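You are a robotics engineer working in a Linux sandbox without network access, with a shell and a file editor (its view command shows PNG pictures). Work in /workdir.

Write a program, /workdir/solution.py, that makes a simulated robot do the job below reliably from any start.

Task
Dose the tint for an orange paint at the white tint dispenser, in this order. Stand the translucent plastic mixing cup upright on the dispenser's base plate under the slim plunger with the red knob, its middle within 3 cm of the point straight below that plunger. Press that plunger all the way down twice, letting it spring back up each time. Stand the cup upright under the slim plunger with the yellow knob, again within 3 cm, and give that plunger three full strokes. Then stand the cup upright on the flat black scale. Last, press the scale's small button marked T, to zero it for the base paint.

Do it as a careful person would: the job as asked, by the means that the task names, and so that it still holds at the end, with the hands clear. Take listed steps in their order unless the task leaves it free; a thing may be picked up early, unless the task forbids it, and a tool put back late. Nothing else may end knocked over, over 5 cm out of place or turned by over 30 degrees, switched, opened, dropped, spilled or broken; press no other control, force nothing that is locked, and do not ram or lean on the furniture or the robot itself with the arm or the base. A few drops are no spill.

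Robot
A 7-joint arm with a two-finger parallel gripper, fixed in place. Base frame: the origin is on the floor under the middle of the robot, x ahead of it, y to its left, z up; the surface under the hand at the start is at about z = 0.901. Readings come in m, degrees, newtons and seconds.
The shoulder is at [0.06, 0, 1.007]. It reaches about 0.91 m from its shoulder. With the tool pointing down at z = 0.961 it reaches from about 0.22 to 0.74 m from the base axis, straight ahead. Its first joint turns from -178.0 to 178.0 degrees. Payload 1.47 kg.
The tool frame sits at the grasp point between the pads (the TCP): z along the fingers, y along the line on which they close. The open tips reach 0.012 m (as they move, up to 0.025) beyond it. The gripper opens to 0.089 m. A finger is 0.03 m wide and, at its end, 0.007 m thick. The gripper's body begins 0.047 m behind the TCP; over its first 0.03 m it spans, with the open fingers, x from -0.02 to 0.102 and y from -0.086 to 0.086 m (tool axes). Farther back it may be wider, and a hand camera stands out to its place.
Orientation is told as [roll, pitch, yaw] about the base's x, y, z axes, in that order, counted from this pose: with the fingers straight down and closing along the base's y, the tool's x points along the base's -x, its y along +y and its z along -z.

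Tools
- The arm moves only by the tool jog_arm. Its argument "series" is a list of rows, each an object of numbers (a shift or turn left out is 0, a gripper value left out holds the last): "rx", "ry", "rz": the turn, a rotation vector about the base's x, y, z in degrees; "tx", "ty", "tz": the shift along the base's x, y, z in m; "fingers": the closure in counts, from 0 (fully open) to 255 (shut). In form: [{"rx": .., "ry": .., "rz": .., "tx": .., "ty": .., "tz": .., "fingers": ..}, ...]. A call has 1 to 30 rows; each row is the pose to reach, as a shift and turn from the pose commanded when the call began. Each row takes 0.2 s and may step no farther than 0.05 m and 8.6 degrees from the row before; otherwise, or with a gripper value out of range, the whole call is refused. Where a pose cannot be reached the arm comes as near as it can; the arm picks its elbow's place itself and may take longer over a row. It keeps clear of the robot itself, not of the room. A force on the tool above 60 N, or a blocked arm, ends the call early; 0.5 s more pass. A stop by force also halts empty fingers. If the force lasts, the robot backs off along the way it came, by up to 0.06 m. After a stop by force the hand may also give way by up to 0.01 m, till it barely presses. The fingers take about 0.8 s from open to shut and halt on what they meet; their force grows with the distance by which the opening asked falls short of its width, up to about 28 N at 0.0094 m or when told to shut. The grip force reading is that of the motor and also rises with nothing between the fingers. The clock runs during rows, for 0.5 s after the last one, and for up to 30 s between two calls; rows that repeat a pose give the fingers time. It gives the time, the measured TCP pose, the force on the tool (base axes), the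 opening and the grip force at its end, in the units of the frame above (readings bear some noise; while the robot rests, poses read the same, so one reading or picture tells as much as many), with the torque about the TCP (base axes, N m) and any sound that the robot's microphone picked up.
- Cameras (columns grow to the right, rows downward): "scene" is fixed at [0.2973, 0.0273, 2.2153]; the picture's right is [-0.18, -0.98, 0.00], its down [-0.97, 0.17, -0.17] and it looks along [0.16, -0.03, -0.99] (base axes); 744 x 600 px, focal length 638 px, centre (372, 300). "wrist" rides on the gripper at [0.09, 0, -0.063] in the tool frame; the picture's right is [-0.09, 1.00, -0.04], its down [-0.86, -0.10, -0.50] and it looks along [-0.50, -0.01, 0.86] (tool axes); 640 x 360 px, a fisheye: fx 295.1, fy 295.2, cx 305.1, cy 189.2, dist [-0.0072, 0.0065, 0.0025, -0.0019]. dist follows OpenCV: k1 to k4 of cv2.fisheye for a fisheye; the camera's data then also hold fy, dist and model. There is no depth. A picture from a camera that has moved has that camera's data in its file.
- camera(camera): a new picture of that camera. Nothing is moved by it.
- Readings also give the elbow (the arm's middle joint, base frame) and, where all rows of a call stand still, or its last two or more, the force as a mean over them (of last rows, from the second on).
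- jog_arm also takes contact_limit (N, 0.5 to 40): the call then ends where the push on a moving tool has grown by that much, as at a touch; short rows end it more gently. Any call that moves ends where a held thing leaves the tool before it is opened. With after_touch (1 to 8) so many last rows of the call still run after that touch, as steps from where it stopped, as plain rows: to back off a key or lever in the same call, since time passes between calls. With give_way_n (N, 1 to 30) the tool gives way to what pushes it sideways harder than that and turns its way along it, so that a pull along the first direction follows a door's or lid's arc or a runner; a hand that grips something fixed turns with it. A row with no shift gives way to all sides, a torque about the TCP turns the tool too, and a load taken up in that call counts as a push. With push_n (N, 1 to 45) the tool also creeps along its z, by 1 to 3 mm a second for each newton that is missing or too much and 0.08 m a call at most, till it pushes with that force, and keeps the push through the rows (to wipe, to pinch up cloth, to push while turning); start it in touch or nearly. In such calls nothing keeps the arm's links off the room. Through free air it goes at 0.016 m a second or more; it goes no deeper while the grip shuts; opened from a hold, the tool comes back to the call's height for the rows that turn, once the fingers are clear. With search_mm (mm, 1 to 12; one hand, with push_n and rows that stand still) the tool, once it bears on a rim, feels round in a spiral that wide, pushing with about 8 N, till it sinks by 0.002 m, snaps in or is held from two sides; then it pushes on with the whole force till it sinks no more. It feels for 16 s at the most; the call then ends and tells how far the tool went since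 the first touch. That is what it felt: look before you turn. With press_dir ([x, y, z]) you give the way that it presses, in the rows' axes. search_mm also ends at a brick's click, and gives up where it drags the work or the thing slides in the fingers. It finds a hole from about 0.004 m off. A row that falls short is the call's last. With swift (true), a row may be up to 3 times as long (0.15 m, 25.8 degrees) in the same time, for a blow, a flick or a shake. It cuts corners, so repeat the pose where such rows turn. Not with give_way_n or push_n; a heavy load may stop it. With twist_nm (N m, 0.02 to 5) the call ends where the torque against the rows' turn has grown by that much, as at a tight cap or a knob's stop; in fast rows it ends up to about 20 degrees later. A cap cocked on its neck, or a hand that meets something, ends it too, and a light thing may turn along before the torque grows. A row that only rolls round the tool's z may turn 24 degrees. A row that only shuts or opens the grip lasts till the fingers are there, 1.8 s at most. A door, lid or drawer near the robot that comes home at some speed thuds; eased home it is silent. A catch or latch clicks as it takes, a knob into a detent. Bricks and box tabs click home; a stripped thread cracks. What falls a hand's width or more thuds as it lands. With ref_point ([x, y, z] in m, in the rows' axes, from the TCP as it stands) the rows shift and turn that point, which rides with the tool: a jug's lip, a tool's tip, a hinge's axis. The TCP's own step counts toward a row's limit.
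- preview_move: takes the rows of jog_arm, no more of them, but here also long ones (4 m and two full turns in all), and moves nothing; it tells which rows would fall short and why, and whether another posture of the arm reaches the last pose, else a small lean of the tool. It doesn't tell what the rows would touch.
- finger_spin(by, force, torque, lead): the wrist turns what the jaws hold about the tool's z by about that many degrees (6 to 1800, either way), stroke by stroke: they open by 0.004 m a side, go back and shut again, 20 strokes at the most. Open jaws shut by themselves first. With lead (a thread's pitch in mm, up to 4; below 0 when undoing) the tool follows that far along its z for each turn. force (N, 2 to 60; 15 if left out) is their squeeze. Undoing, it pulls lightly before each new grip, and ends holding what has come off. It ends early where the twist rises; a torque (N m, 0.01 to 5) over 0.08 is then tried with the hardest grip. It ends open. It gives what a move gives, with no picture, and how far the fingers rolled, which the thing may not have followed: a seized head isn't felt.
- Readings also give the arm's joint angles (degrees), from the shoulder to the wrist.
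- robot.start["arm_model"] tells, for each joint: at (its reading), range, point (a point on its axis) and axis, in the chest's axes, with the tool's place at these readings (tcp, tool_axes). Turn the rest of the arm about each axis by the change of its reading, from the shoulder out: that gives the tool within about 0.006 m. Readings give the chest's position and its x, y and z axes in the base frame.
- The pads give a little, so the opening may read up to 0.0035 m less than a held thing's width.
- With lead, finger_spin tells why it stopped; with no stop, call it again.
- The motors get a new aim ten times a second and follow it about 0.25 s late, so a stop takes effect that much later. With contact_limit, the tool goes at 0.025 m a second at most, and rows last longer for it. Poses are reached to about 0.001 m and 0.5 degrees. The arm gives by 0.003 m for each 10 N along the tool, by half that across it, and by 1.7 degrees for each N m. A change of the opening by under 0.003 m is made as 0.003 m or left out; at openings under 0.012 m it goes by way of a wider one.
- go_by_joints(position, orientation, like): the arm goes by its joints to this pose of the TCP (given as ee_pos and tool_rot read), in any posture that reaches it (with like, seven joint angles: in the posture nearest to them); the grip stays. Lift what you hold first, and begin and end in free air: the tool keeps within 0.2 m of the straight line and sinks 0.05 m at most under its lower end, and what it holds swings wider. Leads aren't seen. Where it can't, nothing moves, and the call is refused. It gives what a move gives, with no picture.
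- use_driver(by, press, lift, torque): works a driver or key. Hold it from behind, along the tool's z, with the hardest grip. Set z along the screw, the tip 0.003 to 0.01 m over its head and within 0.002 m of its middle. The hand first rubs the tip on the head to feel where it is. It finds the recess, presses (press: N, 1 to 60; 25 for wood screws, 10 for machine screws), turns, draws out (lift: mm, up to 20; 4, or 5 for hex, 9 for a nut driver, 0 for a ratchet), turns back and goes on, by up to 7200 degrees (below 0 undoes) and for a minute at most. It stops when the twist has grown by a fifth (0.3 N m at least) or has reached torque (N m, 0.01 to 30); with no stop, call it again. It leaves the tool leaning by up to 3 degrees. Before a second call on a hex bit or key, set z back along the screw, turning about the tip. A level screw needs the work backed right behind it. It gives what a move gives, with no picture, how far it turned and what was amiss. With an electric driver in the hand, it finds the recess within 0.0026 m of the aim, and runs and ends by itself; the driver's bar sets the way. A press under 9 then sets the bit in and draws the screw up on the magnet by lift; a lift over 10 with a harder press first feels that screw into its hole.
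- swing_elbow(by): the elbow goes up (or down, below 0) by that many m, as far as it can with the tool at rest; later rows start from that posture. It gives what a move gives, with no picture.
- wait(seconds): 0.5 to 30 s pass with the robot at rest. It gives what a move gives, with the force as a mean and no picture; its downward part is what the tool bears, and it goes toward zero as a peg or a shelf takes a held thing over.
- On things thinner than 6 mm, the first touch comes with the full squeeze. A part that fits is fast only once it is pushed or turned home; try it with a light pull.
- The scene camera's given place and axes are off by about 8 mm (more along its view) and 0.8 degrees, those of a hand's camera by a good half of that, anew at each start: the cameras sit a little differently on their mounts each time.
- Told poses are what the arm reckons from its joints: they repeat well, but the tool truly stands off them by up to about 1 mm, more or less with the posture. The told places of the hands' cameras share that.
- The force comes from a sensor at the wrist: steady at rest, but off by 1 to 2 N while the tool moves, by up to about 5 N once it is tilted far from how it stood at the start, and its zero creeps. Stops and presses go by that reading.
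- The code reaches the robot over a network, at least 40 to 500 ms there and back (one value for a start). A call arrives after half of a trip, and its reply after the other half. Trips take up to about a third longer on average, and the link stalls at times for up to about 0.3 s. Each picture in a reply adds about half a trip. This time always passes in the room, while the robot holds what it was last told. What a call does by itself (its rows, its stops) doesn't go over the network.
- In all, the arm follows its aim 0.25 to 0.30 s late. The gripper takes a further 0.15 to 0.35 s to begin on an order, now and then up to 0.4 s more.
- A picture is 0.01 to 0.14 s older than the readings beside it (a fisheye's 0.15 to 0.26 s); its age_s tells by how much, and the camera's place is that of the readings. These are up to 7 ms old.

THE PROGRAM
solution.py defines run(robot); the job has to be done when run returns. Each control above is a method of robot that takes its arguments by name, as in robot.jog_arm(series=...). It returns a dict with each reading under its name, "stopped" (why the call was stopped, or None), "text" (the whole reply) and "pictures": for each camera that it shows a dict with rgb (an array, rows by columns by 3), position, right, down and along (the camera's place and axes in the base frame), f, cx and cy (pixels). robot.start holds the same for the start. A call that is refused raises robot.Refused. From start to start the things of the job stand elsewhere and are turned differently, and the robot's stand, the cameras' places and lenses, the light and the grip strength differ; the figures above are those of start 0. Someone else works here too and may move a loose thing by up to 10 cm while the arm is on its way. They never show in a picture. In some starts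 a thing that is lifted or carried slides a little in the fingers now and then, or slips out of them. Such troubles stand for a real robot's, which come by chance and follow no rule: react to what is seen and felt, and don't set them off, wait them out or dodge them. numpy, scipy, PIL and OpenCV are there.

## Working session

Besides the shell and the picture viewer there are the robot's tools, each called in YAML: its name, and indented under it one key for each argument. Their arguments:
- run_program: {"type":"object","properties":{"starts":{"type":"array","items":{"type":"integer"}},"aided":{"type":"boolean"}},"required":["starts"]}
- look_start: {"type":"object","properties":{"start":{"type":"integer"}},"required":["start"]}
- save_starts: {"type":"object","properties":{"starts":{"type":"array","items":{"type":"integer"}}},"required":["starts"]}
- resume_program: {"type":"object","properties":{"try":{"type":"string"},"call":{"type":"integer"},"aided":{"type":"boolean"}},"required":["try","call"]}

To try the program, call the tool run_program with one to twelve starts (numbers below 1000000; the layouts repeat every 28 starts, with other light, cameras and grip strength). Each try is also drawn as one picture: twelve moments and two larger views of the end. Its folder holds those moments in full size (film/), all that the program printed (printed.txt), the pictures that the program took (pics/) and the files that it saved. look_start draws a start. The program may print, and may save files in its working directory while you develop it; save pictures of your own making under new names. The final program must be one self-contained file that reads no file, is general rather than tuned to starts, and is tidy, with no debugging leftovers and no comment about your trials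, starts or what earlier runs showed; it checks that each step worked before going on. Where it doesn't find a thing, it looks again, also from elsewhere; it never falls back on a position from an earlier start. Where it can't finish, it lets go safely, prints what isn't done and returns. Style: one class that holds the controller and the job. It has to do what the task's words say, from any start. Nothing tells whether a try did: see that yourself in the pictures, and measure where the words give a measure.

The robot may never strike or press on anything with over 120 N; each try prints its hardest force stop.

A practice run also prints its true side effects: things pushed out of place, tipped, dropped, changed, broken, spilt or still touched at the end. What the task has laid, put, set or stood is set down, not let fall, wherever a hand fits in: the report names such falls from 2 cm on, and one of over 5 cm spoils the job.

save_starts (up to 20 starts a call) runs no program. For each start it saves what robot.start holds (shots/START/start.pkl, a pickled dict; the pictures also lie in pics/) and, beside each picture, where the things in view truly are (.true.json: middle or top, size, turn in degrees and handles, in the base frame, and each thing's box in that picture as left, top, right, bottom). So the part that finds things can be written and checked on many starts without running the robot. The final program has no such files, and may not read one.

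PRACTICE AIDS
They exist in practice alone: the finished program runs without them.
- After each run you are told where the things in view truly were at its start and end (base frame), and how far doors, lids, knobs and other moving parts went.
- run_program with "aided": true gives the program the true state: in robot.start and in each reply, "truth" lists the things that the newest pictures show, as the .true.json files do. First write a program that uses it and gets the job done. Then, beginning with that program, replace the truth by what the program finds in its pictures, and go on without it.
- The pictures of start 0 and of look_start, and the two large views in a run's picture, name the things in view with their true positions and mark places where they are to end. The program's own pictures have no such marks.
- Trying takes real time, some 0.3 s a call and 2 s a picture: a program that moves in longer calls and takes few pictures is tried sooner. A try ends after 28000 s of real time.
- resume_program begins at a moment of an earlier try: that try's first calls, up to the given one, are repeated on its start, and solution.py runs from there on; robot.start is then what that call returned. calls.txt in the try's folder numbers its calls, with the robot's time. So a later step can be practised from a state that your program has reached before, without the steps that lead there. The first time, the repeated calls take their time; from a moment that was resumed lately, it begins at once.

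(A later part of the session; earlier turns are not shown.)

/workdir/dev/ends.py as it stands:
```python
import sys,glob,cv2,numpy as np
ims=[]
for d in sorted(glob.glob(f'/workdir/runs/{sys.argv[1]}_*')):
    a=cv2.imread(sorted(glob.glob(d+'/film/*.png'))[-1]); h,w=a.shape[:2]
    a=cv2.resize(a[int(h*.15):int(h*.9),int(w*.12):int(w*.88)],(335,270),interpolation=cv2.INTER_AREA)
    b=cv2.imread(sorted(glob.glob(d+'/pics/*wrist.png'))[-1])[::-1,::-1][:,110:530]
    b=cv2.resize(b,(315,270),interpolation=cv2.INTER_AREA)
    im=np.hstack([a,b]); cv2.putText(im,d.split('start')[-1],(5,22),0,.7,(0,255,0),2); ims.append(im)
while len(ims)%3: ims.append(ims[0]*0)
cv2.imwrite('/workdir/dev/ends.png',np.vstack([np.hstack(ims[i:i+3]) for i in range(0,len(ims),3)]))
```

run_program:
  starts: [1036,1037,1038,1039,1040,1041,1042,1043,1044,1045]

```text
start 1036: the program ran to its end; ended at 368 s after 262 calls; force stops 0; side effects: none; picture: runs/035_start1036/film.png
truly, at the start (base frame, m): mixing cup middle [0.442, -0.064, 0.957], turned 91.0 degrees; tint dispenser stand top [0.626, -0.114, 0.913], turned -94.0 degrees; red tint plunger middle [0.63, 0.067, 1.271], slid to -0.0 (shut 0.0, open 0.016); yellow tint plunger middle [0.62, -0.053, 1.271], slid to -0.0 (shut 0.0, open 0.016); paint scale pan top [0.468, 0.224, 0.919], turned -95.0 degrees; paint scale tare button middle [0.36, 0.179, 0.92], slid to -0.0 (shut 0.0, open 0.002); air vent cover middle [0.368, 0.057, 0.911], turned 176.0 degrees; blue tint plunger middle [0.611, -0.173, 1.271], slid to -0.0 (shut 0.0, open 0.016); paddle stick middle [0.314, -0.124, 0.904], turned -94.0 degrees; paint tin lid middle [0.407, -0.272, 1.011], turned -46.0 degrees; paint scale middle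 [0.45, 0.226, 0.91], turned -95.0 degrees; white base tin middle [0.407, -0.272, 0.955], turned -46.0 degrees; black tint plunger middle [0.602, -0.292, 1.271], slid to -0.0 (shut 0.0, open 0.016)
truly, at the end (base frame, m): mixing cup middle [0.473, 0.221, 0.975], turned 105.0 degrees; tint dispenser stand top [0.626, -0.114, 0.913], turned -94.0 degrees; red tint plunger middle [0.63, 0.067, 1.271], slid to -0.0 (shut 0.0, open 0.016); yellow tint plunger middle [0.62, -0.053, 1.271], slid to -0.0 (shut 0.0, open 0.016); paint scale pan top [0.468, 0.224, 0.919], turned -95.0 degrees; paint scale tare button middle [0.36, 0.179, 0.92], slid to -0.0 (shut 0.0, open 0.002); paint scale middle [0.45, 0.226, 0.91], turned -95.0 degrees; air vent cover middle [0.368, 0.057, 0.911], turned 176.0 degrees; paddle stick middle [0.314, -0.124, 0.904], turned -94.0 degrees
truly, parts that move: red tint plunger slides from 0 (shut) to 16 (open) mm: -0 at the start, -0 to 16 on the way, -0 at the end; yellow tint plunger slides from 0 (shut) to 16 (open) mm: -0 at the start, -0 to 16 on the way, -0 at the end; paint scale tare button slides from 0 (shut) to 2 (open) mm: -0 at the start, -0 to 1.9 on the way, -0 at the end; blue tint plunger slides from 0 (shut) to 16 (open) mm: -0 at the start, -0 to -0 on the way, -0 at the end; black tint plunger slides from 0 (shut) to 16 (open) mm: -0 at the start, -0 to -0 on the way, -0 at the end; label printer print button slides from 0 (shut) to 4 (open) mm: -0 at the start, -0 to -0 on the way, -0 at the end; label printer power switch turns from -12 (shut) to 12 (open) degrees: -12 at the start, -12 to -12 on the way, -12 at the end; label printer lid turns from 0 (shut) to 100 (open) degrees: -0 at the start, -0 to -0 on the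 way, -0 at the end
Done: find the dispenser.
Done: find the cup.
The cup slipped or was held up on its way.
The cup stands 1 mm from the point below the red plunger.
The red plunger went down 16.7 mm.
The red plunger went down 16.7 mm.
Done: dose the red tint.
The cup stands 6 mm from the point below the yellow plunger.
The yellow plunger went down 15.6 mm.
The yellow plunger went down 15.6 mm.
The yellow plunger went down 15.8 mm.
Done: dose the yellow tint.
Done: stand the cup on the scale.
Done: zero the scale.

start 1037: the program ran to its end; ended at 269 s after 234 calls; force stops 0; side effects: none; picture: runs/035_start1037/film.png
truly, at the start (base frame, m): mixing cup middle [0.428, 0.05, 0.956], turned 79.0 degrees; tint dispenser stand top [0.642, -0.043, 0.913], turned -94.0 degrees; red tint plunger middle [0.644, 0.137, 1.27], slid to -0.0 (shut 0.0, open 0.016); yellow tint plunger middle [0.636, 0.017, 1.27], slid to -0.0 (shut 0.0, open 0.016); paint scale pan top [0.474, 0.422, 0.919], turned -85.0 degrees; paint scale tare button middle [0.375, 0.359, 0.92], slid to -0.0 (shut 0.0, open 0.002); paint tin lid middle [0.437, -0.081, 1.011], turned -91.0 degrees; blue tint plunger middle [0.627, -0.102, 1.27], slid to -0.0 (shut 0.0, open 0.016); white base tin middle [0.437, -0.081, 0.954], turned -91.0 degrees; paddle stick middle [0.338, 0.063, 0.903], turned -94.0 degrees; air vent cover middle [0.392, 0.251, 0.911], turned 163.0 degrees; black tint plunger middle [0.619, -0.222, 1.27], slid to -0.0 (shut 0.0, open 0.016); eggshell paint tin middle [0.391, -0.219, 0.965], turned -44.0 degrees
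truly, at the end (base frame, m): mixing cup middle [0.48, 0.418, 0.974], turned 119.0 degrees; tint dispenser stand top [0.642, -0.043, 0.913], turned -94.0 degrees; red tint plunger middle [0.644, 0.137, 1.27], slid to -0.0 (shut 0.0, open 0.016); yellow tint plunger middle [0.636, 0.017, 1.27], slid to -0.0 (shut 0.0, open 0.016); paint scale pan top [0.474, 0.422, 0.919], turned -85.0 degrees; paint scale tare button middle [0.375, 0.359, 0.92], slid to -0.0 (shut 0.0, open 0.002); paint scale middle [0.456, 0.421, 0.91], turned -85.0 degrees; air vent cover middle [0.392, 0.251, 0.911], turned 163.0 degrees; paddle stick middle [0.338, 0.063, 0.903], turned -94.0 degrees
truly, parts that move: red tint plunger slides from 0 (shut) to 16 (open) mm: -0 at the start, -0 to 16 on the way, -0 at the end; yellow tint plunger slides from 0 (shut) to 16 (open) mm: -0 at the start, -0 to 16 on the way, -0 at the end; paint scale tare button slides from 0 (shut) to 2 (open) mm: -0 at the start, -0 to 2 on the way, -0 at the end; blue tint plunger slides from 0 (shut) to 16 (open) mm: -0 at the start, -0 to -0 on the way, -0 at the end; black tint plunger slides from 0 (shut) to 16 (open) mm: -0 at the start, -0 to -0 on the way, -0 at the end; label printer print button slides from 0 (shut) to 4 (open) mm: -0 at the start, -0 to -0 on the way, -0 at the end; label printer power switch turns from -12 (shut) to 12 (open) degrees: -12 at the start, -12 to -12 on the way, -12 at the end; label printer lid turns from 0 (shut) to 100 (open) degrees: -0 at the start, -0 to -0 on the way, -0 at the end
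Done: find the dispenser.
Done: find the cup.
The cup stands 7 mm from the point below the red plunger.
The red plunger went down 16.6 mm.
The red plunger went down 16.9 mm.
Done: dose the red tint.
The cup stands 4 mm from the point below the yellow plunger.
The yellow plunger went down 15.0 mm.
The yellow plunger went down 15.2 mm.
The yellow plunger went down 15.1 mm.
Done: dose the yellow tint.
Done: stand the cup on the scale.
Done: zero the scale.

start 1038: the program ran to its end; ended at 316 s after 263 calls; force stops 0; side effects: none; picture: runs/035_start1038/film.png
truly, at the start (base frame, m): mixing cup middle [0.401, 0.105, 0.948], turned 56.0 degrees; tint dispenser stand top [0.608, 0.12, 0.905], turned -84.0 degrees; red tint plunger middle [0.58, 0.298, 1.262], slid to -0.0 (shut 0.0, open 0.016); yellow tint plunger middle [0.592, 0.178, 1.262], slid to -0.0 (shut 0.0, open 0.016); paint scale pan top [0.371, 0.424, 0.911], turned -88.0 degrees; paint scale tare button middle [0.268, 0.366, 0.912], slid to -0.0 (shut 0.0, open 0.002); paint tin lid middle [0.427, -0.078, 1.003], turned -33.0 degrees; blue tint plunger middle [0.604, 0.059, 1.262], slid to -0.0 (shut 0.0, open 0.016); black tint plunger middle [0.616, -0.06, 1.262], slid to -0.0 (shut 0.0, open 0.016); white base tin middle [0.427, -0.078, 0.946], turned -33.0 degrees; paddle stick middle [0.303, 0.056, 0.895], turned -84.0 degrees; eggshell paint tin middle [0.403, -0.217, 0.957], turned -107.0 degrees; air vent cover middle [0.329, 0.237, 0.903], turned 162.0 degrees
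truly, at the end (base frame, m): mixing cup middle [0.375, 0.422, 0.966], turned 98.0 degrees; tint dispenser stand top [0.608, 0.12, 0.905], turned -84.0 degrees; red tint plunger middle [0.58, 0.298, 1.262], slid to -0.0 (shut 0.0, open 0.016); yellow tint plunger middle [0.592, 0.178, 1.262], slid to -0.0 (shut 0.0, open 0.016); paint scale pan top [0.371, 0.424, 0.911], turned -88.0 degrees; paint scale tare button middle [0.268, 0.366, 0.912], slid to -0.0 (shut 0.0, open 0.002); paint scale middle [0.353, 0.423, 0.902], turned -88.0 degrees; air vent cover middle [0.329, 0.237, 0.903], turned 162.0 degrees; paddle stick middle [0.303, 0.056, 0.895], turned -84.0 degrees
truly, parts that move: red tint plunger slides from 0 (shut) to 16 (open) mm: -0 at the start, -0 to 16 on the way, -0 at the end; yellow tint plunger slides from 0 (shut) to 16 (open) mm: -0 at the start, -0 to 16 on the way, -0 at the end; paint scale tare button slides from 0 (shut) to 2 (open) mm: -0 at the start, -0 to 2 on the way, -0 at the end; blue tint plunger slides from 0 (shut) to 16 (open) mm: -0 at the start, -0 to -0 on the way, -0 at the end; black tint plunger slides from 0 (shut) to 16 (open) mm: -0 at the start, -0 to -0 on the way, -0 at the end; label printer print button slides from 0 (shut) to 4 (open) mm: -0 at the start, -0 to -0 on the way, -0 at the end; label printer power switch turns from -12 (shut) to 12 (open) degrees: -12 at the start, -12 to -12 on the way, -12 at the end; label printer lid turns from 0 (shut) to 100 (open) degrees: -0 at the start, -0 to -0 on the way, -0 at the end
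Done: find the dispenser.
Done: find the cup.
The cup stands 6 mm from the point below the red plunger.
The red plunger went down 17.2 mm.
The red plunger went down 17.1 mm.
Done: dose the red tint.
The cup slipped or was held up on its way.
The cup stands 4 mm from the point below the yellow plunger.
The yellow plunger went down 16.1 mm.
The yellow plunger went down 16.1 mm.
The yellow plunger went down 16.0 mm.
Done: dose the yellow tint.
Done: stand the cup on the scale.
Done: zero the scale.

start 1039: the program ran to its end; ended at 314 s after 248 calls; force stops 0; side effects: none; picture: runs/035_start1039/film.png
truly, at the start (base frame, m): mixing cup middle [0.395, -0.312, 0.959], turned 138.0 degrees; tint dispenser stand top [0.468, -0.522, 0.916], turned -135.0 degrees; red tint plunger middle [0.588, -0.387, 1.274], slid to -0.0 (shut 0.0, open 0.016); yellow tint plunger middle [0.503, -0.473, 1.274], slid to -0.0 (shut 0.0, open 0.016); paint scale pan top [0.656, -0.065, 0.922], turned -144.0 degrees; paint scale tare button middle [0.55, -0.013, 0.923], slid to -0.0 (shut 0.0, open 0.002); air vent cover middle [0.486, -0.127, 0.914], turned 144.0 degrees; paddle stick middle [0.299, -0.247, 0.907], turned -135.0 degrees; paint scale middle [0.645, -0.05, 0.913], turned -144.0 degrees
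truly, at the end (base frame, m): mixing cup middle [0.657, -0.065, 0.977], turned 175.0 degrees; tint dispenser stand top [0.468, -0.522, 0.916], turned -135.0 degrees; red tint plunger middle [0.588, -0.387, 1.274], slid to -0.0 (shut 0.0, open 0.016); yellow tint plunger middle [0.503, -0.473, 1.274], slid to -0.0 (shut 0.0, open 0.016); paint scale pan top [0.656, -0.065, 0.922], turned -144.0 degrees; paint scale tare button middle [0.55, -0.013, 0.923], slid to -0.0 (shut 0.0, open 0.002); paint scale middle [0.645, -0.05, 0.913], turned -144.0 degrees; air vent cover middle [0.486, -0.127, 0.914], turned 144.0 degrees; spray booth fan switch middle [0.787, 0.062, 1.375], turned to -12.0 degrees (shut -12.0, open 12.0); paddle stick middle [0.299, -0.247, 0.907], turned -135.0 degrees; label printer power switch middle [0.848, -0.237, 1.007], turned to -12.0 degrees (shut -12.0, open 12.0); label printer print button middle [0.792, -0.294, 1.01], slid to -0.0 (shut 0.0, open 0.004)
truly, parts that move: red tint plunger slides from 0 (shut) to 16 (open) mm: -0 at the start, -0 to 16 on the way, -0 at the end; yellow tint plunger slides from 0 (shut) to 16 (open) mm: -0 at the start, -0 to 16 on the way, -0 at the end; paint scale tare button slides from 0 (shut) to 2 (open) mm: -0 at the start, -0 to 2 on the way, -0 at the end; blue tint plunger slides from 0 (shut) to 16 (open) mm: -0 at the start, -0 to -0 on the way, -0 at the end; black tint plunger slides from 0 (shut) to 16 (open) mm: -0 at the start, -0 to -0 on the way, -0 at the end; spray booth fan switch turns from -12 (shut) to 12 (open) degrees: -12 at the start, -12 to -12 on the way, -12 at the end; label printer print button slides from 0 (shut) to 4 (open) mm: -0 at the start, -0 to -0 on the way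, -0 at the end; label printer power switch turns from -12 (shut) to 12 (open) degrees: -12 at the start, -12 to -12 on the way, -12 at the end
Done: find the dispenser.
Done: find the cup.
The cup stands 6 mm from the point below the red plunger.
The red plunger went down 17.0 mm.
The red plunger went down 17.1 mm.
Done: dose the red tint.
The cup stands 3 mm from the point below the yellow plunger.
The yellow plunger went down 16.0 mm.
The yellow plunger went down 15.7 mm.
The yellow plunger went down 16.1 mm.
Done: dose the yellow tint.
Done: stand the cup on the scale.
Done: zero the scale.

start 1040: the program ran to its end; ended at 383 s after 244 calls; force stops 0; side effects: none; picture: runs/035_start1040/film.png
truly, at the start (base frame, m): mixing cup middle [0.484, 0.077, 0.953], turned -176.0 degrees; tint dispenser stand top [0.682, -0.009, 0.91], turned -84.0 degrees; red tint plunger middle [0.652, 0.169, 1.267], slid to -0.0 (shut 0.0, open 0.016); yellow tint plunger middle [0.666, 0.049, 1.267], slid to -0.0 (shut 0.0, open 0.016); paint scale pan top [0.448, 0.38, 0.916], turned -97.0 degrees; paint scale tare button middle [0.338, 0.338, 0.917], slid to -0.0 (shut 0.0, open 0.002); paint tin lid middle [0.48, -0.103, 1.008], turned -50.0 degrees; blue tint plunger middle [0.679, -0.07, 1.267], slid to -0.0 (shut 0.0, open 0.016); air vent cover middle [0.39, 0.214, 0.908], turned -173.0 degrees; paddle stick middle [0.367, 0.019, 0.9], turned -84.0 degrees; white base tin middle [0.48, -0.103, 0.951], turned -50.0 degrees; black tint plunger middle [0.692, -0.189, 1.267], slid to -0.0 (shut 0.0, open 0.016); paint scale middle [0.43, 0.382, 0.907], turned -97.0 degrees
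truly, at the end (base frame, m): mixing cup middle [0.45, 0.376, 0.971], turned -157.0 degrees; tint dispenser stand top [0.682, -0.009, 0.91], turned -84.0 degrees; red tint plunger middle [0.652, 0.169, 1.267], slid to -0.0 (shut 0.0, open 0.016); yellow tint plunger middle [0.666, 0.049, 1.267], slid to -0.0 (shut 0.0, open 0.016); paint scale pan top [0.448, 0.38, 0.916], turned -97.0 degrees; paint scale tare button middle [0.338, 0.338, 0.917], slid to -0.0 (shut 0.0, open 0.002); paint scale middle [0.43, 0.382, 0.907], turned -97.0 degrees; air vent cover middle [0.39, 0.214, 0.908], turned -173.0 degrees; spray booth fan switch middle [0.43, 0.607, 1.368], turned to -12.0 degrees (shut -12.0, open 12.0); paddle stick middle [0.367, 0.019, 0.9], turned -84.0 degrees; label printer print button middle [0.709, 0.386, 1.004], slid to -0.0 (shut 0.0, open 0.004); label printer power switch middle [0.701, 0.466, 1.001], turned to -12.0 degrees (shut -12.0, open 12.0)
truly, parts that move: red tint plunger slides from 0 (shut) to 16 (open) mm: -0 at the start, -0 to 16 on the way, -0 at the end; yellow tint plunger slides from 0 (shut) to 16 (open) mm: -0 at the start, -0 to 16 on the way, -0 at the end; paint scale tare button slides from 0 (shut) to 2 (open) mm: -0 at the start, -0 to 2 on the way, -0 at the end; blue tint plunger slides from 0 (shut) to 16 (open) mm: -0 at the start, -0 to -0 on the way, -0 at the end; black tint plunger slides from 0 (shut) to 16 (open) mm: -0 at the start, -0 to -0 on the way, -0 at the end; spray booth fan switch turns from -12 (shut) to 12 (open) degrees: -12 at the start, -12 to -12 on the way, -12 at the end; label printer print button slides from 0 (shut) to 4 (open) mm: -0 at the start, -0 to -0 on the way, -0 at the end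; label printer power switch turns from -12 (shut) to 12 (open) degrees: -12 at the start, -12 to -12 on the way, -12 at the end
Done: find the dispenser.
Done: find the cup.
The cup stands 5 mm from the point below the red plunger.
The red plunger went down 17.0 mm.
The red plunger went down 16.9 mm.
Done: dose the red tint.
The cup stands 3 mm from the point below the yellow plunger.
The yellow plunger went down 15.6 mm.
The yellow plunger went down 15.6 mm.
The yellow plunger went down 15.6 mm.
Done: dose the yellow tint.
Done: stand the cup on the scale.
Done: zero the scale.

start 1041: the program ran to its end; ended at 295 s after 253 calls; force stops 0; side effects: none; picture: runs/035_start1041/film.png
truly, at the start (base frame, m): mixing cup middle [0.367, 0.265, 0.963], turned -19.0 degrees; tint dispenser stand top [0.619, 0.297, 0.919], turned -43.0 degrees; red tint plunger middle [0.481, 0.413, 1.277], slid to -0.0 (shut 0.0, open 0.016); yellow tint plunger middle [0.568, 0.331, 1.277], slid to -0.0 (shut 0.0, open 0.016); paint scale pan top [0.164, 0.472, 0.925], turned -43.0 degrees; paint scale tare button middle [0.134, 0.359, 0.926], slid to -0.0 (shut 0.0, open 0.002); paint tin lid middle [0.508, 0.119, 1.017], turned -60.0 degrees; paddle stick middle [0.362, 0.12, 0.91], turned -45.0 degrees; white base tin middle [0.508, 0.119, 0.961], turned -60.0 degrees; eggshell paint tin middle [0.596, -0.016, 0.971], turned -1.0 degrees; blue tint plunger middle [0.656, 0.248, 1.277], slid to -0.0 (shut 0.0, open 0.016); air vent cover middle [0.233, 0.29, 0.917], turned -133.0 degrees; black tint plunger middle [0.743, 0.166, 1.277], slid to -0.0 (shut 0.0, open 0.016)
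truly, at the end (base frame, m): mixing cup middle [0.168, 0.471, 0.981], turned 10.0 degrees; tint dispenser stand top [0.619, 0.297, 0.919], turned -43.0 degrees; red tint plunger middle [0.481, 0.413, 1.277], slid to -0.0 (shut 0.0, open 0.016); yellow tint plunger middle [0.568, 0.331, 1.277], slid to -0.0 (shut 0.0, open 0.016); paint scale pan top [0.164, 0.472, 0.925], turned -43.0 degrees; paint scale tare button middle [0.134, 0.359, 0.926], slid to -0.0 (shut 0.0, open 0.002); paint scale middle [0.152, 0.459, 0.916], turned -43.0 degrees; air vent cover middle [0.233, 0.29, 0.917], turned -133.0 degrees; spray booth fan switch middle [0.028, 0.604, 1.378], turned to -12.0 degrees (shut -12.0, open 12.0); paddle stick middle [0.362, 0.12, 0.91], turned -45.0 degrees; label printer print button middle [0.384, 0.616, 1.013], slid to -0.0 (shut 0.0, open 0.004); label printer power switch middle [0.326, 0.671, 1.01], turned to -12.0 degrees (shut -12.0, open 12.0)
truly, parts that move: red tint plunger slides from 0 (shut) to 16 (open) mm: -0 at the start, -0 to 16 on the way, -0 at the end; yellow tint plunger slides from 0 (shut) to 16 (open) mm: -0 at the start, -0 to 16 on the way, -0 at the end; paint scale tare button slides from 0 (shut) to 2 (open) mm: -0 at the start, -0 to 2 on the way, -0 at the end; blue tint plunger slides from 0 (shut) to 16 (open) mm: -0 at the start, -0 to -0 on the way, -0 at the end; black tint plunger slides from 0 (shut) to 16 (open) mm: -0 at the start, -0 to -0 on the way, -0 at the end; spray booth fan switch turns from -12 (shut) to 12 (open) degrees: -12 at the start, -12 to -12 on the way, -12 at the end; label printer print button slides from 0 (shut) to 4 (open) mm: -0 at the start, -0 to -0 on the way, -0 at the end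; label printer power switch turns from -12 (shut) to 12 (open) degrees: -12 at the start, -12 to -12 on the way, -12 at the end
Done: find the dispenser.
Done: find the cup.
The cup stands 6 mm from the point below the red plunger.
The red plunger went down 16.4 mm.
The red plunger went down 16.3 mm.
Done: dose the red tint.
The cup stands 4 mm from the point below the yellow plunger.
The yellow plunger went down 16.2 mm.
The yellow plunger went down 16.2 mm.
The yellow plunger went down 16.2 mm.
Done: dose the yellow tint.
Done: stand the cup on the scale.
Done: zero the scale.

start 1042: the program ran to its end; ended at 269 s after 234 calls; force stops 0; side effects: none; picture: runs/035_start1042/film.png
truly, at the start (base frame, m): mixing cup middle [0.501, 0.202, 0.962], turned -121.0 degrees; tint dispenser stand top [0.622, 0.339, 0.919], turned -39.0 degrees; red tint plunger middle [0.475, 0.443, 1.276], slid to -0.0 (shut 0.0, open 0.016); yellow tint plunger middle [0.569, 0.368, 1.276], slid to -0.0 (shut 0.0, open 0.016); paint scale pan top [0.245, 0.393, 0.925], turned -35.0 degrees; paint scale tare button middle [0.231, 0.276, 0.926], slid to -0.0 (shut 0.0, open 0.002); paddle stick middle [0.47, 0.086, 0.909], turned -47.0 degrees; air vent cover middle [0.335, 0.222, 0.917], turned -129.0 degrees; paint tin lid middle [0.624, 0.079, 1.017], turned -54.0 degrees; white base tin middle [0.624, 0.079, 0.96], turned -54.0 degrees; blue tint plunger middle [0.662, 0.294, 1.276], slid to -0.0 (shut 0.0, open 0.016)
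truly, at the end (base frame, m): mixing cup middle [0.25, 0.397, 0.98], turned -94.0 degrees; tint dispenser stand top [0.622, 0.339, 0.919], turned -39.0 degrees; red tint plunger middle [0.475, 0.443, 1.276], slid to -0.0 (shut 0.0, open 0.016); yellow tint plunger middle [0.569, 0.368, 1.276], slid to -0.0 (shut 0.0, open 0.016); paint scale pan top [0.245, 0.393, 0.925], turned -35.0 degrees; paint scale tare button middle [0.231, 0.276, 0.926], slid to -0.0 (shut 0.0, open 0.002); paint scale middle [0.235, 0.378, 0.916], turned -35.0 degrees; air vent cover middle [0.335, 0.222, 0.917], turned -129.0 degrees; spray booth fan switch middle [0.008, 0.595, 1.378], turned to -12.0 degrees (shut -12.0, open 12.0); paddle stick middle [0.47, 0.086, 0.909], turned -47.0 degrees
truly, parts that move: red tint plunger slides from 0 (shut) to 16 (open) mm: -0 at the start, -0 to 16 on the way, -0 at the end; yellow tint plunger slides from 0 (shut) to 16 (open) mm: -0 at the start, -0 to 16 on the way, -0 at the end; paint scale tare button slides from 0 (shut) to 2 (open) mm: -0 at the start, -0 to 2 on the way, -0 at the end; blue tint plunger slides from 0 (shut) to 16 (open) mm: -0 at the start, -0 to -0 on the way, -0 at the end; black tint plunger slides from 0 (shut) to 16 (open) mm: -0 at the start, -0 to -0 on the way, -0 at the end; spray booth fan switch turns from -12 (shut) to 12 (open) degrees: -12 at the start, -12 to -12 on the way, -12 at the end; label printer print button slides from 0 (shut) to 4 (open) mm: -0 at the start, -0 to -0 on the way, -0 at the end; label printer power switch turns from -12 (shut) to 12 (open) degrees: -12 at the start, -12 to -12 on the way, -12 at the end
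Done: find the dispenser.
Done: find the cup.
The cup stands 4 mm from the point below the red plunger.
The red plunger went down 16.0 mm.
The red plunger went down 16.1 mm.
Done: dose the red tint.
The cup stands 5 mm from the point below the yellow plunger.
The yellow plunger went down 15.9 mm.
The yellow plunger went down 15.9 mm.
The yellow plunger went down 15.9 mm.
Done: dose the yellow tint.
Done: stand the cup on the scale.
Done: zero the scale.

start 1043: the program ran to its end; ended at 287 s after 254 calls; force stops 0; side effects: none; picture: runs/035_start1043/film.png
truly, at the start (base frame, m): mixing cup middle [0.247, 0.346, 0.953], turned -114.0 degrees; tint dispenser stand top [0.404, 0.509, 0.91], turned -46.0 degrees; red tint plunger middle [0.272, 0.632, 1.267], slid to -0.0 (shut 0.0, open 0.016); yellow tint plunger middle [0.355, 0.545, 1.267], slid to -0.0 (shut 0.0, open 0.016); paint scale pan top [0.035, 0.611, 0.916], turned -47.0 degrees; paint scale tare button middle [-0.004, 0.5, 0.917], slid to -0.0 (shut 0.0, open 0.002); eggshell paint tin middle [0.441, 0.122, 0.962], turned -11.0 degrees; paint tin lid middle [0.371, 0.25, 1.008], turned -75.0 degrees; white base tin middle [0.371, 0.25, 0.951], turned -75.0 degrees; paint shaker door middle [0.67, -0.07, 1.143], turned to 0.0 degrees (shut 0.0, open 105.0); black tint plunger middle [0.521, 0.372, 1.267], slid to -0.0 (shut 0.0, open 0.016); paddle stick middle [0.202, 0.271, 0.9], turned -46.0 degrees; blue tint plunger middle [0.438, 0.459, 1.267], slid to -0.0 (shut 0.0, open 0.016)
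truly, at the end (base frame, m): mixing cup middle [0.035, 0.616, 0.971], turned -48.0 degrees; tint dispenser stand top [0.404, 0.509, 0.91], turned -46.0 degrees; red tint plunger middle [0.272, 0.632, 1.267], slid to -0.0 (shut 0.0, open 0.016); yellow tint plunger middle [0.355, 0.545, 1.267], slid to -0.0 (shut 0.0, open 0.016); paint scale pan top [0.035, 0.612, 0.916], turned -47.0 degrees; paint scale tare button middle [-0.004, 0.5, 0.917], slid to -0.0 (shut 0.0, open 0.002); paint scale middle [0.022, 0.599, 0.907], turned -47.0 degrees; air vent cover middle [0.113, 0.442, 0.908], turned -138.0 degrees; paddle stick middle [0.202, 0.271, 0.9], turned -46.0 degrees; label printer print button middle [0.184, 0.838, 1.004], slid to -0.0 (shut 0.0, open 0.004)
truly, parts that move: red tint plunger slides from 0 (shut) to 16 (open) mm: -0 at the start, -0 to 16 on the way, -0 at the end; yellow tint plunger slides from 0 (shut) to 16 (open) mm: -0 at the start, -0 to 16 on the way, -0 at the end; paint scale tare button slides from 0 (shut) to 2 (open) mm: -0 at the start, -0 to 2 on the way, -0 at the end; paint shaker door turns from 0 (shut) to 105 (open) degrees: 0 at the start, 0 to 0 on the way, 0 at the end; black tint plunger slides from 0 (shut) to 16 (open) mm: -0 at the start, -0 to -0 on the way, -0 at the end; blue tint plunger slides from 0 (shut) to 16 (open) mm: -0 at the start, -0 to -0 on the way, -0 at the end; label printer print button slides from 0 (shut) to 4 (open) mm: -0 at the start, -0 to -0 on the way, -0 at the end; label printer power switch turns from -12 (shut) to 12 (open) degrees: -12 at the start, -12 to -12 on the way, -12 at the end
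Done: find the dispenser.
Done: find the cup.
The cup slipped or was held up on its way.
The cup stands 3 mm from the point below the red plunger.
The red plunger went down 16.6 mm.
The red plunger went down 16.7 mm.
Done: dose the red tint.
The cup stands 7 mm from the point below the yellow plunger.
The yellow plunger went down 16.1 mm.
The yellow plunger went down 16.4 mm.
The yellow plunger went down 16.4 mm.
Done: dose the yellow tint.
Done: stand the cup on the scale.
Done: zero the scale.

start 1044: the program ran to its end; ended at 397 s after 282 calls; force stops 0; side effects: none; picture: runs/035_start1044/film.png
truly, at the start (base frame, m): mixing cup middle [0.411, 0.414, 0.946], turned -69.0 degrees; tint dispenser stand top [0.665, 0.226, 0.903], turned -49.0 degrees; red tint plunger middle [0.54, 0.355, 1.261], slid to -0.0 (shut 0.0, open 0.016); yellow tint plunger middle [0.619, 0.264, 1.261], slid to -0.0 (shut 0.0, open 0.016); paint scale pan top [0.218, 0.435, 0.909], turned -51.0 degrees; paint scale tare button middle [0.172, 0.327, 0.91], slid to -0.0 (shut 0.0, open 0.002); paint tin lid middle [0.531, 0.081, 1.002], turned -53.0 degrees; paddle stick middle [0.378, 0.098, 0.894], turned -52.0 degrees; white base tin middle [0.531, 0.081, 0.945], turned -53.0 degrees; blue tint plunger middle [0.697, 0.174, 1.261], slid to -0.0 (shut 0.0, open 0.016); eggshell paint tin middle [0.601, -0.073, 0.955], turned -65.0 degrees; air vent cover middle [0.269, 0.277, 0.901], turned -137.0 degrees
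truly, at the end (base frame, m): mixing cup middle [0.221, 0.436, 0.964], turned -45.0 degrees; tint dispenser stand top [0.665, 0.226, 0.903], turned -49.0 degrees; red tint plunger middle [0.54, 0.355, 1.261], slid to -0.0 (shut 0.0, open 0.016); yellow tint plunger middle [0.619, 0.264, 1.261], slid to -0.0 (shut 0.0, open 0.016); paint scale pan top [0.218, 0.435, 0.909], turned -51.0 degrees; paint scale tare button middle [0.172, 0.327, 0.91], slid to -0.0 (shut 0.0, open 0.002); paint scale middle [0.204, 0.424, 0.9], turned -51.0 degrees; air vent cover middle [0.269, 0.277, 0.901], turned -137.0 degrees; spray booth fan switch middle [0.108, 0.59, 1.362], turned to -12.0 degrees (shut -12.0, open 12.0); paddle stick middle [0.378, 0.098, 0.894], turned -52.0 degrees
truly, parts that move: red tint plunger slides from 0 (shut) to 16 (open) mm: -0 at the start, -0 to 16 on the way, -0 at the end; yellow tint plunger slides from 0 (shut) to 16 (open) mm: -0 at the start, -0 to 16 on the way, -0 at the end; paint scale tare button slides from 0 (shut) to 2 (open) mm: -0 at the start, -0 to 2 on the way, -0 at the end; blue tint plunger slides from 0 (shut) to 16 (open) mm: -0 at the start, -0 to -0 on the way, -0 at the end; black tint plunger slides from 0 (shut) to 16 (open) mm: -0 at the start, -0 to -0 on the way, -0 at the end; spray booth fan switch turns from -12 (shut) to 12 (open) degrees: -12 at the start, -12 to -12 on the way, -12 at the end; label printer print button slides from 0 (shut) to 4 (open) mm: -0 at the start, -0 to -0 on the way, -0 at the end; label printer power switch turns from -12 (shut) to 12 (open) degrees: -12 at the start, -12 to -12 on the way, -12 at the end
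Done: find the dispenser.
Done: find the cup.
The cup is no longer where it was seen.
The cup stands 6 mm from the point below the red plunger.
The red plunger went down 16.2 mm.
The red plunger went down 16.0 mm.
Done: dose the red tint.
The cup stands 9 mm from the point below the yellow plunger.
The yellow plunger went down 16.4 mm.
The yellow plunger went down 16.3 mm.
The yellow plunger went down 16.5 mm.
Done: dose the yellow tint.
Done: stand the cup on the scale.
Done: zero the scale.

start 1045: the program ran to its end; ended at 387 s after 254 calls; force stops 0; side effects: none; picture: runs/035_start1045/film.png
truly, at the start (base frame, m): mixing cup middle [0.412, 0.219, 0.954], turned -150.0 degrees; tint dispenser stand top [0.641, 0.317, 0.911], turned -42.0 degrees; red tint plunger middle [0.501, 0.431, 1.268], slid to -0.0 (shut 0.0, open 0.016); yellow tint plunger middle [0.59, 0.35, 1.268], slid to -0.0 (shut 0.0, open 0.016); paint scale pan top [0.173, 0.48, 0.917], turned -55.0 degrees; paint scale tare button middle [0.119, 0.376, 0.918], slid to -0.0 (shut 0.0, open 0.002); paint tin lid middle [0.53, 0.131, 1.009], turned 5.0 degrees; paddle stick middle [0.365, 0.149, 0.901], turned -42.0 degrees; white base tin middle [0.53, 0.131, 0.952], turned 5.0 degrees; eggshell paint tin middle [0.622, 0.011, 0.963], turned -75.0 degrees; air vent cover middle [0.261, 0.306, 0.909], turned -137.0 degrees; blue tint plunger middle [0.679, 0.269, 1.268], slid to -0.0 (shut 0.0, open 0.016)
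truly, at the end (base frame, m): mixing cup middle [0.176, 0.481, 0.972], turned -121.0 degrees; tint dispenser stand top [0.641, 0.317, 0.911], turned -42.0 degrees; red tint plunger middle [0.501, 0.431, 1.268], slid to -0.0 (shut 0.0, open 0.016); yellow tint plunger middle [0.59, 0.35, 1.268], slid to -0.0 (shut 0.0, open 0.016); paint scale pan top [0.173, 0.48, 0.917], turned -55.0 degrees; paint scale tare button middle [0.119, 0.376, 0.918], slid to -0.0 (shut 0.0, open 0.002); paint scale middle [0.158, 0.47, 0.908], turned -55.0 degrees; air vent cover middle [0.261, 0.306, 0.909], turned -137.0 degrees; spray booth fan switch middle [0.044, 0.612, 1.37], turned to -12.0 degrees (shut -12.0, open 12.0); paddle stick middle [0.365, 0.149, 0.901], turned -42.0 degrees
truly, parts that move: red tint plunger slides from 0 (shut) to 16 (open) mm: -0 at the start, -0 to 16 on the way, -0 at the end; yellow tint plunger slides from 0 (shut) to 16 (open) mm: -0 at the start, -0 to 16 on the way, -0 at the end; paint scale tare button slides from 0 (shut) to 2 (open) mm: -0 at the start, -0 to 2 on the way, -0 at the end; blue tint plunger slides from 0 (shut) to 16 (open) mm: -0 at the start, -0 to -0 on the way, -0 at the end; black tint plunger slides from 0 (shut) to 16 (open) mm: -0 at the start, -0 to -0 on the way, -0 at the end; spray booth fan switch turns from -12 (shut) to 12 (open) degrees: -12 at the start, -12 to -12 on the way, -12 at the end; label printer print button slides from 0 (shut) to 4 (open) mm: -0 at the start, -0 to -0 on the way, -0 at the end; label printer power switch turns from -12 (shut) to 12 (open) degrees: -12 at the start, -12 to -12 on the way, -12 at the end
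Done: find the dispenser.
Done: find the cup.
The cup stands 6 mm from the point below the red plunger.
The red plunger went down 16.0 mm.
The red plunger went down 15.9 mm.
Done: dose the red tint.
The cup stands 8 mm from the point below the yellow plunger.
The yellow plunger went down 16.1 mm.
The yellow plunger went down 15.9 mm.
The yellow plunger went down 16.1 mm.
Done: dose the yellow tint.
Done: stand the cup on the scale.
Done: zero the scale.
```

```bash
cd /workdir && python3 dev/ends.py "03[45]" && cat > dev/after.py <<'EOF'
import sys,glob,json,cv2,numpy as np
sys.path.insert(0,'/workdir/dev')
import main as S
np.set_printoptions(precision=3,suppress=True)
rows=[]
for s,a,b in ((1036,7,13),(1038,19,25),(1043,7,13),(1044,5,11)):
    fs=sorted(glob.glob(f'/workdir/runs/035_start{s}/pics/*wrist.png'))[a:b]
    ims=[]
    for f in fs:
        im=cv2.resize(cv2.imread(f)[::-1,::-1][:,90:570],(320,240),interpolation=cv2.INTER_AREA)
        cv2.putText(im,f"{s}:{f.split('/')[-1][:3]}",(5,230),0,.6,(0,255,0),2); ims.append(im)
    rows.append(np.hstack(ims))
cv2.imwrite('/workdir/dev/w.png',np.vstack(rows))
EOF
python3 dev/after.py; cat runs/035_start1036/pics/$(ls runs/035_start1036/pics | grep wrist.json | sed -n 9p) | head -c 700
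```

```text
{"position": [0.352, -0.0011, 1.0064], "right": [0.8318, 0.551, 0.0671], "down": [0.0047, -0.1278, 0.9918], "along": [0.5551, -0.8246, -0.109], "f": 296.9, "cx": 305.0, "cy": 180.5, "fy": 297.0, "dist": [-0.0267, 0.0144, 0.0018, -0.0017], "model": "fisheye", "age_s": 0.239}
```

View /workdir/dev/ends.png

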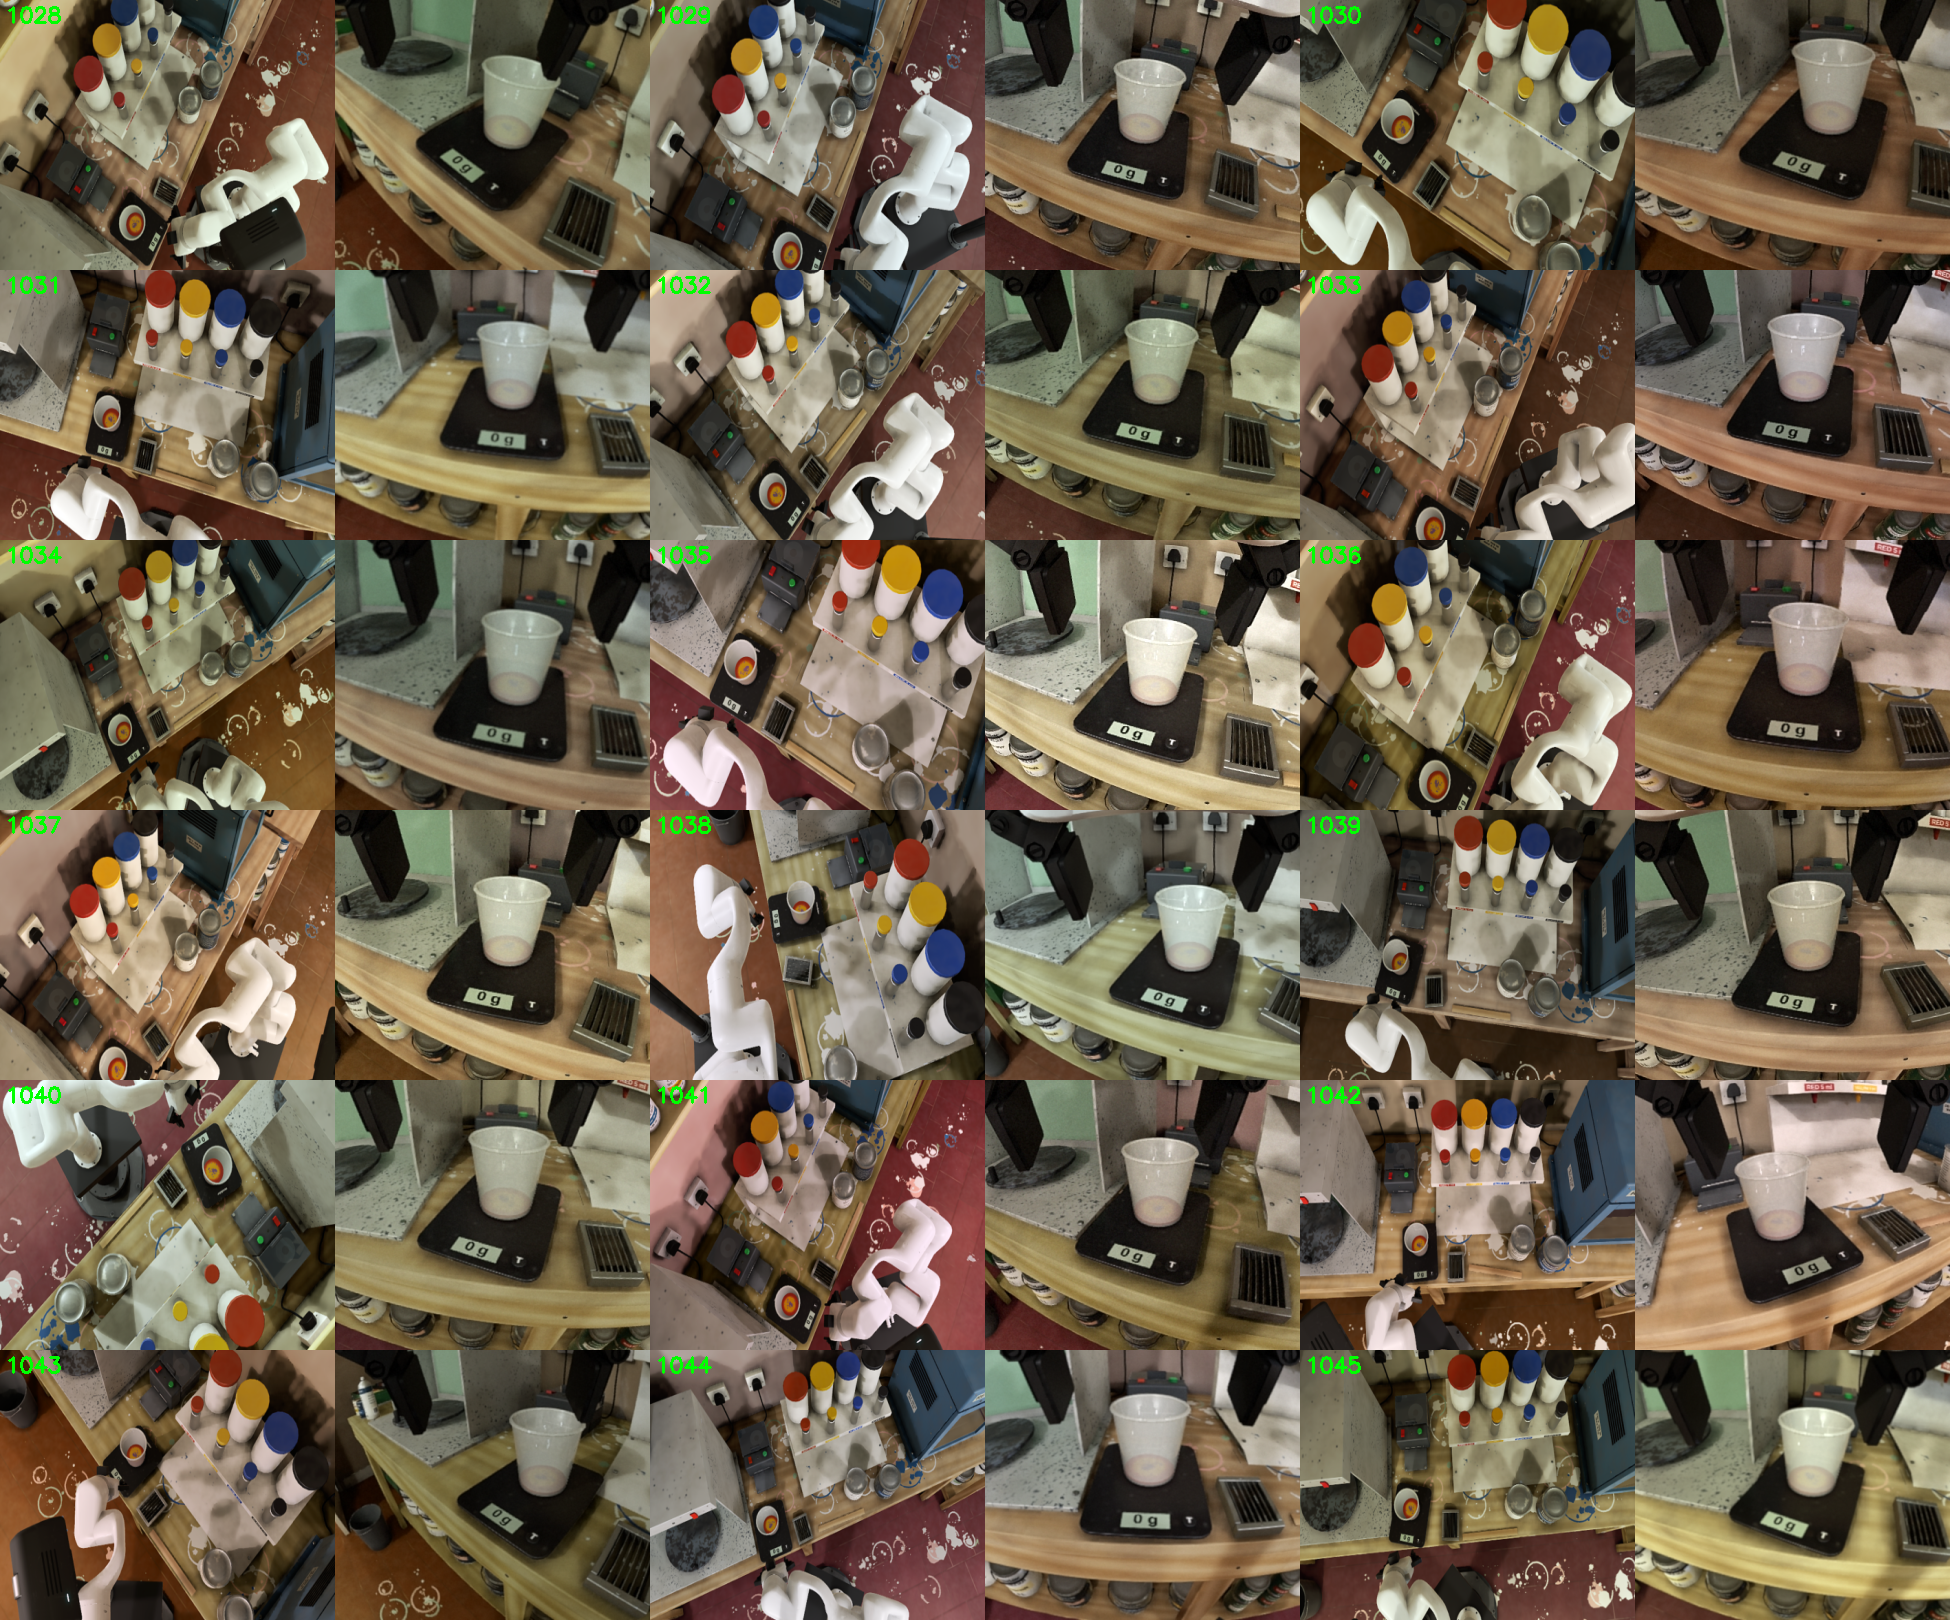

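View /workdir/dev/w.png

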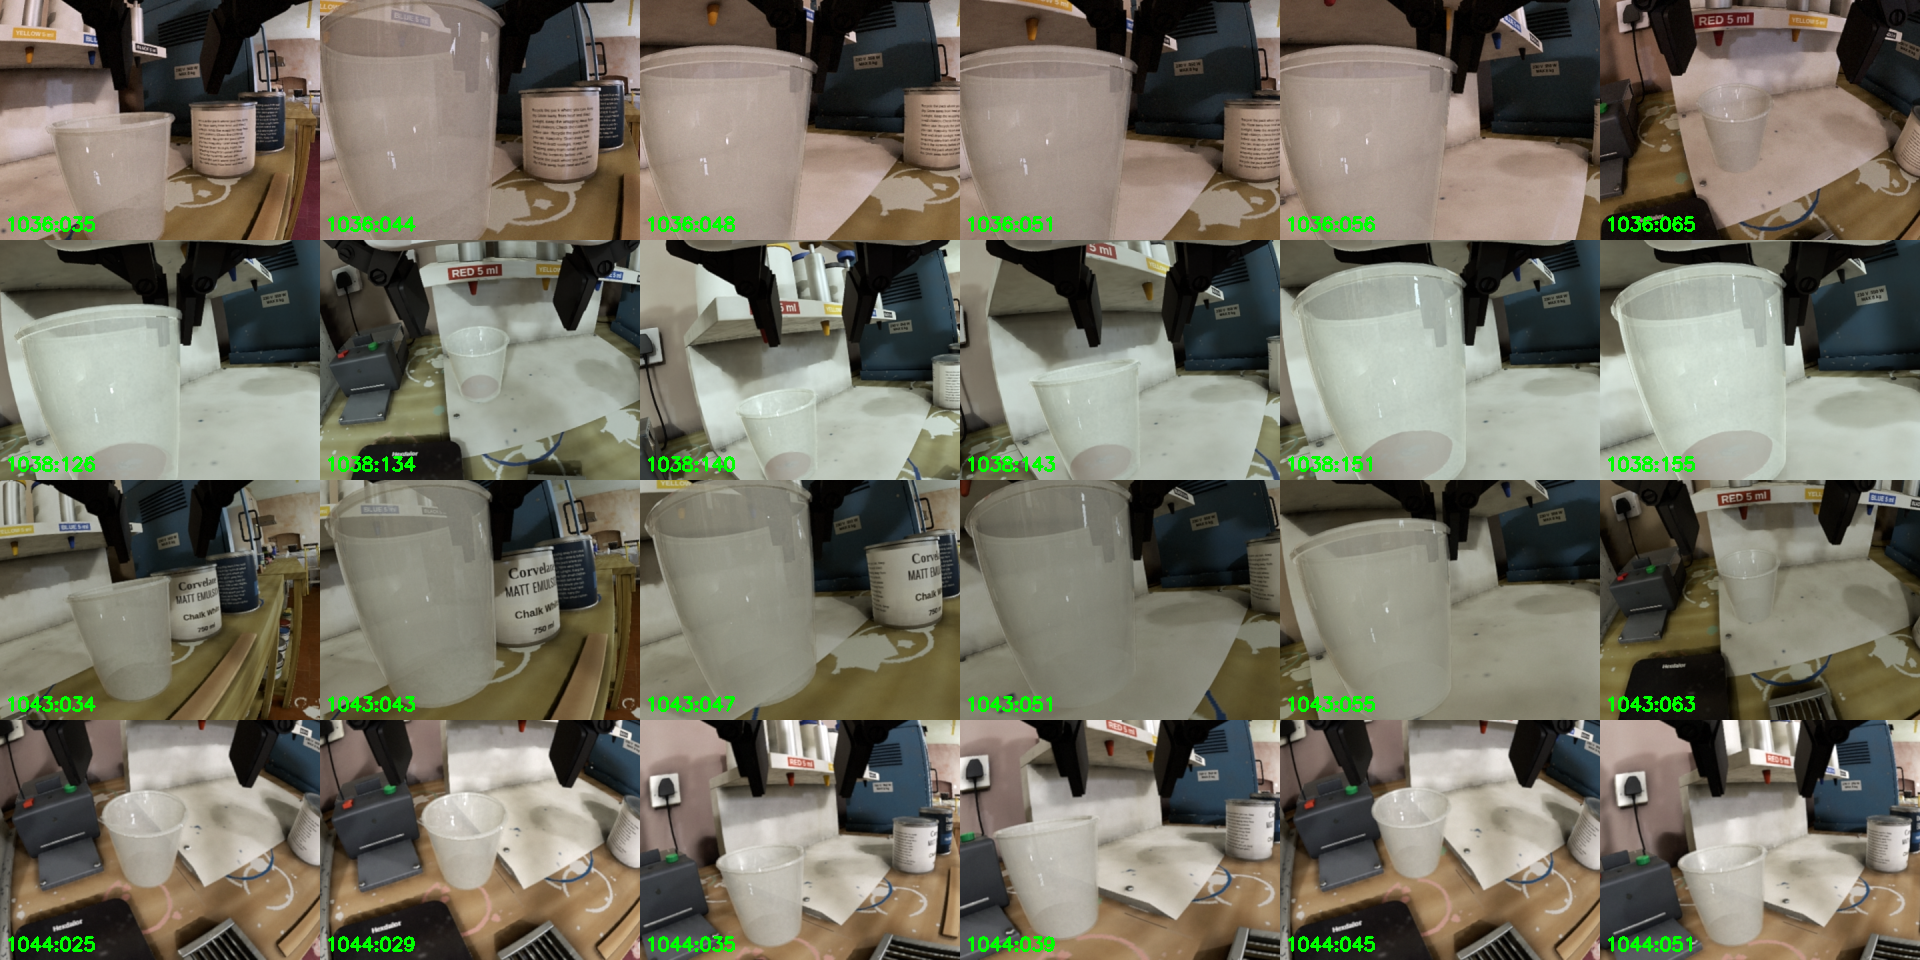

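```bash
cd /workdir && md5sum solution.py runs/035_start1045/solution.py && grep -ciE "truth|pickle|debug|open\(" solution.py; cat runs/03[345]_*/printed.txt | grep "The cup stands" | awk '{print $4}' | sort -n | sed -n '1p;$p'; cat runs/03[345]_*/printed.txt | grep -c "Done: zero the scale"; cat runs/03[345]_*/printed.txt | grep -v "^Done\|went down\|The cup stands" | sort | uniq -c
```

```text
f10f5c31e8f6b1aaf068312f38ad921f  solution.py
f10f5c31e8f6b1aaf068312f38ad921f  runs/035_start1045/solution.py
0
1
9
28
      1 The cup is no longer where it was seen.
      3 The cup slipped or was held up on its way.
```

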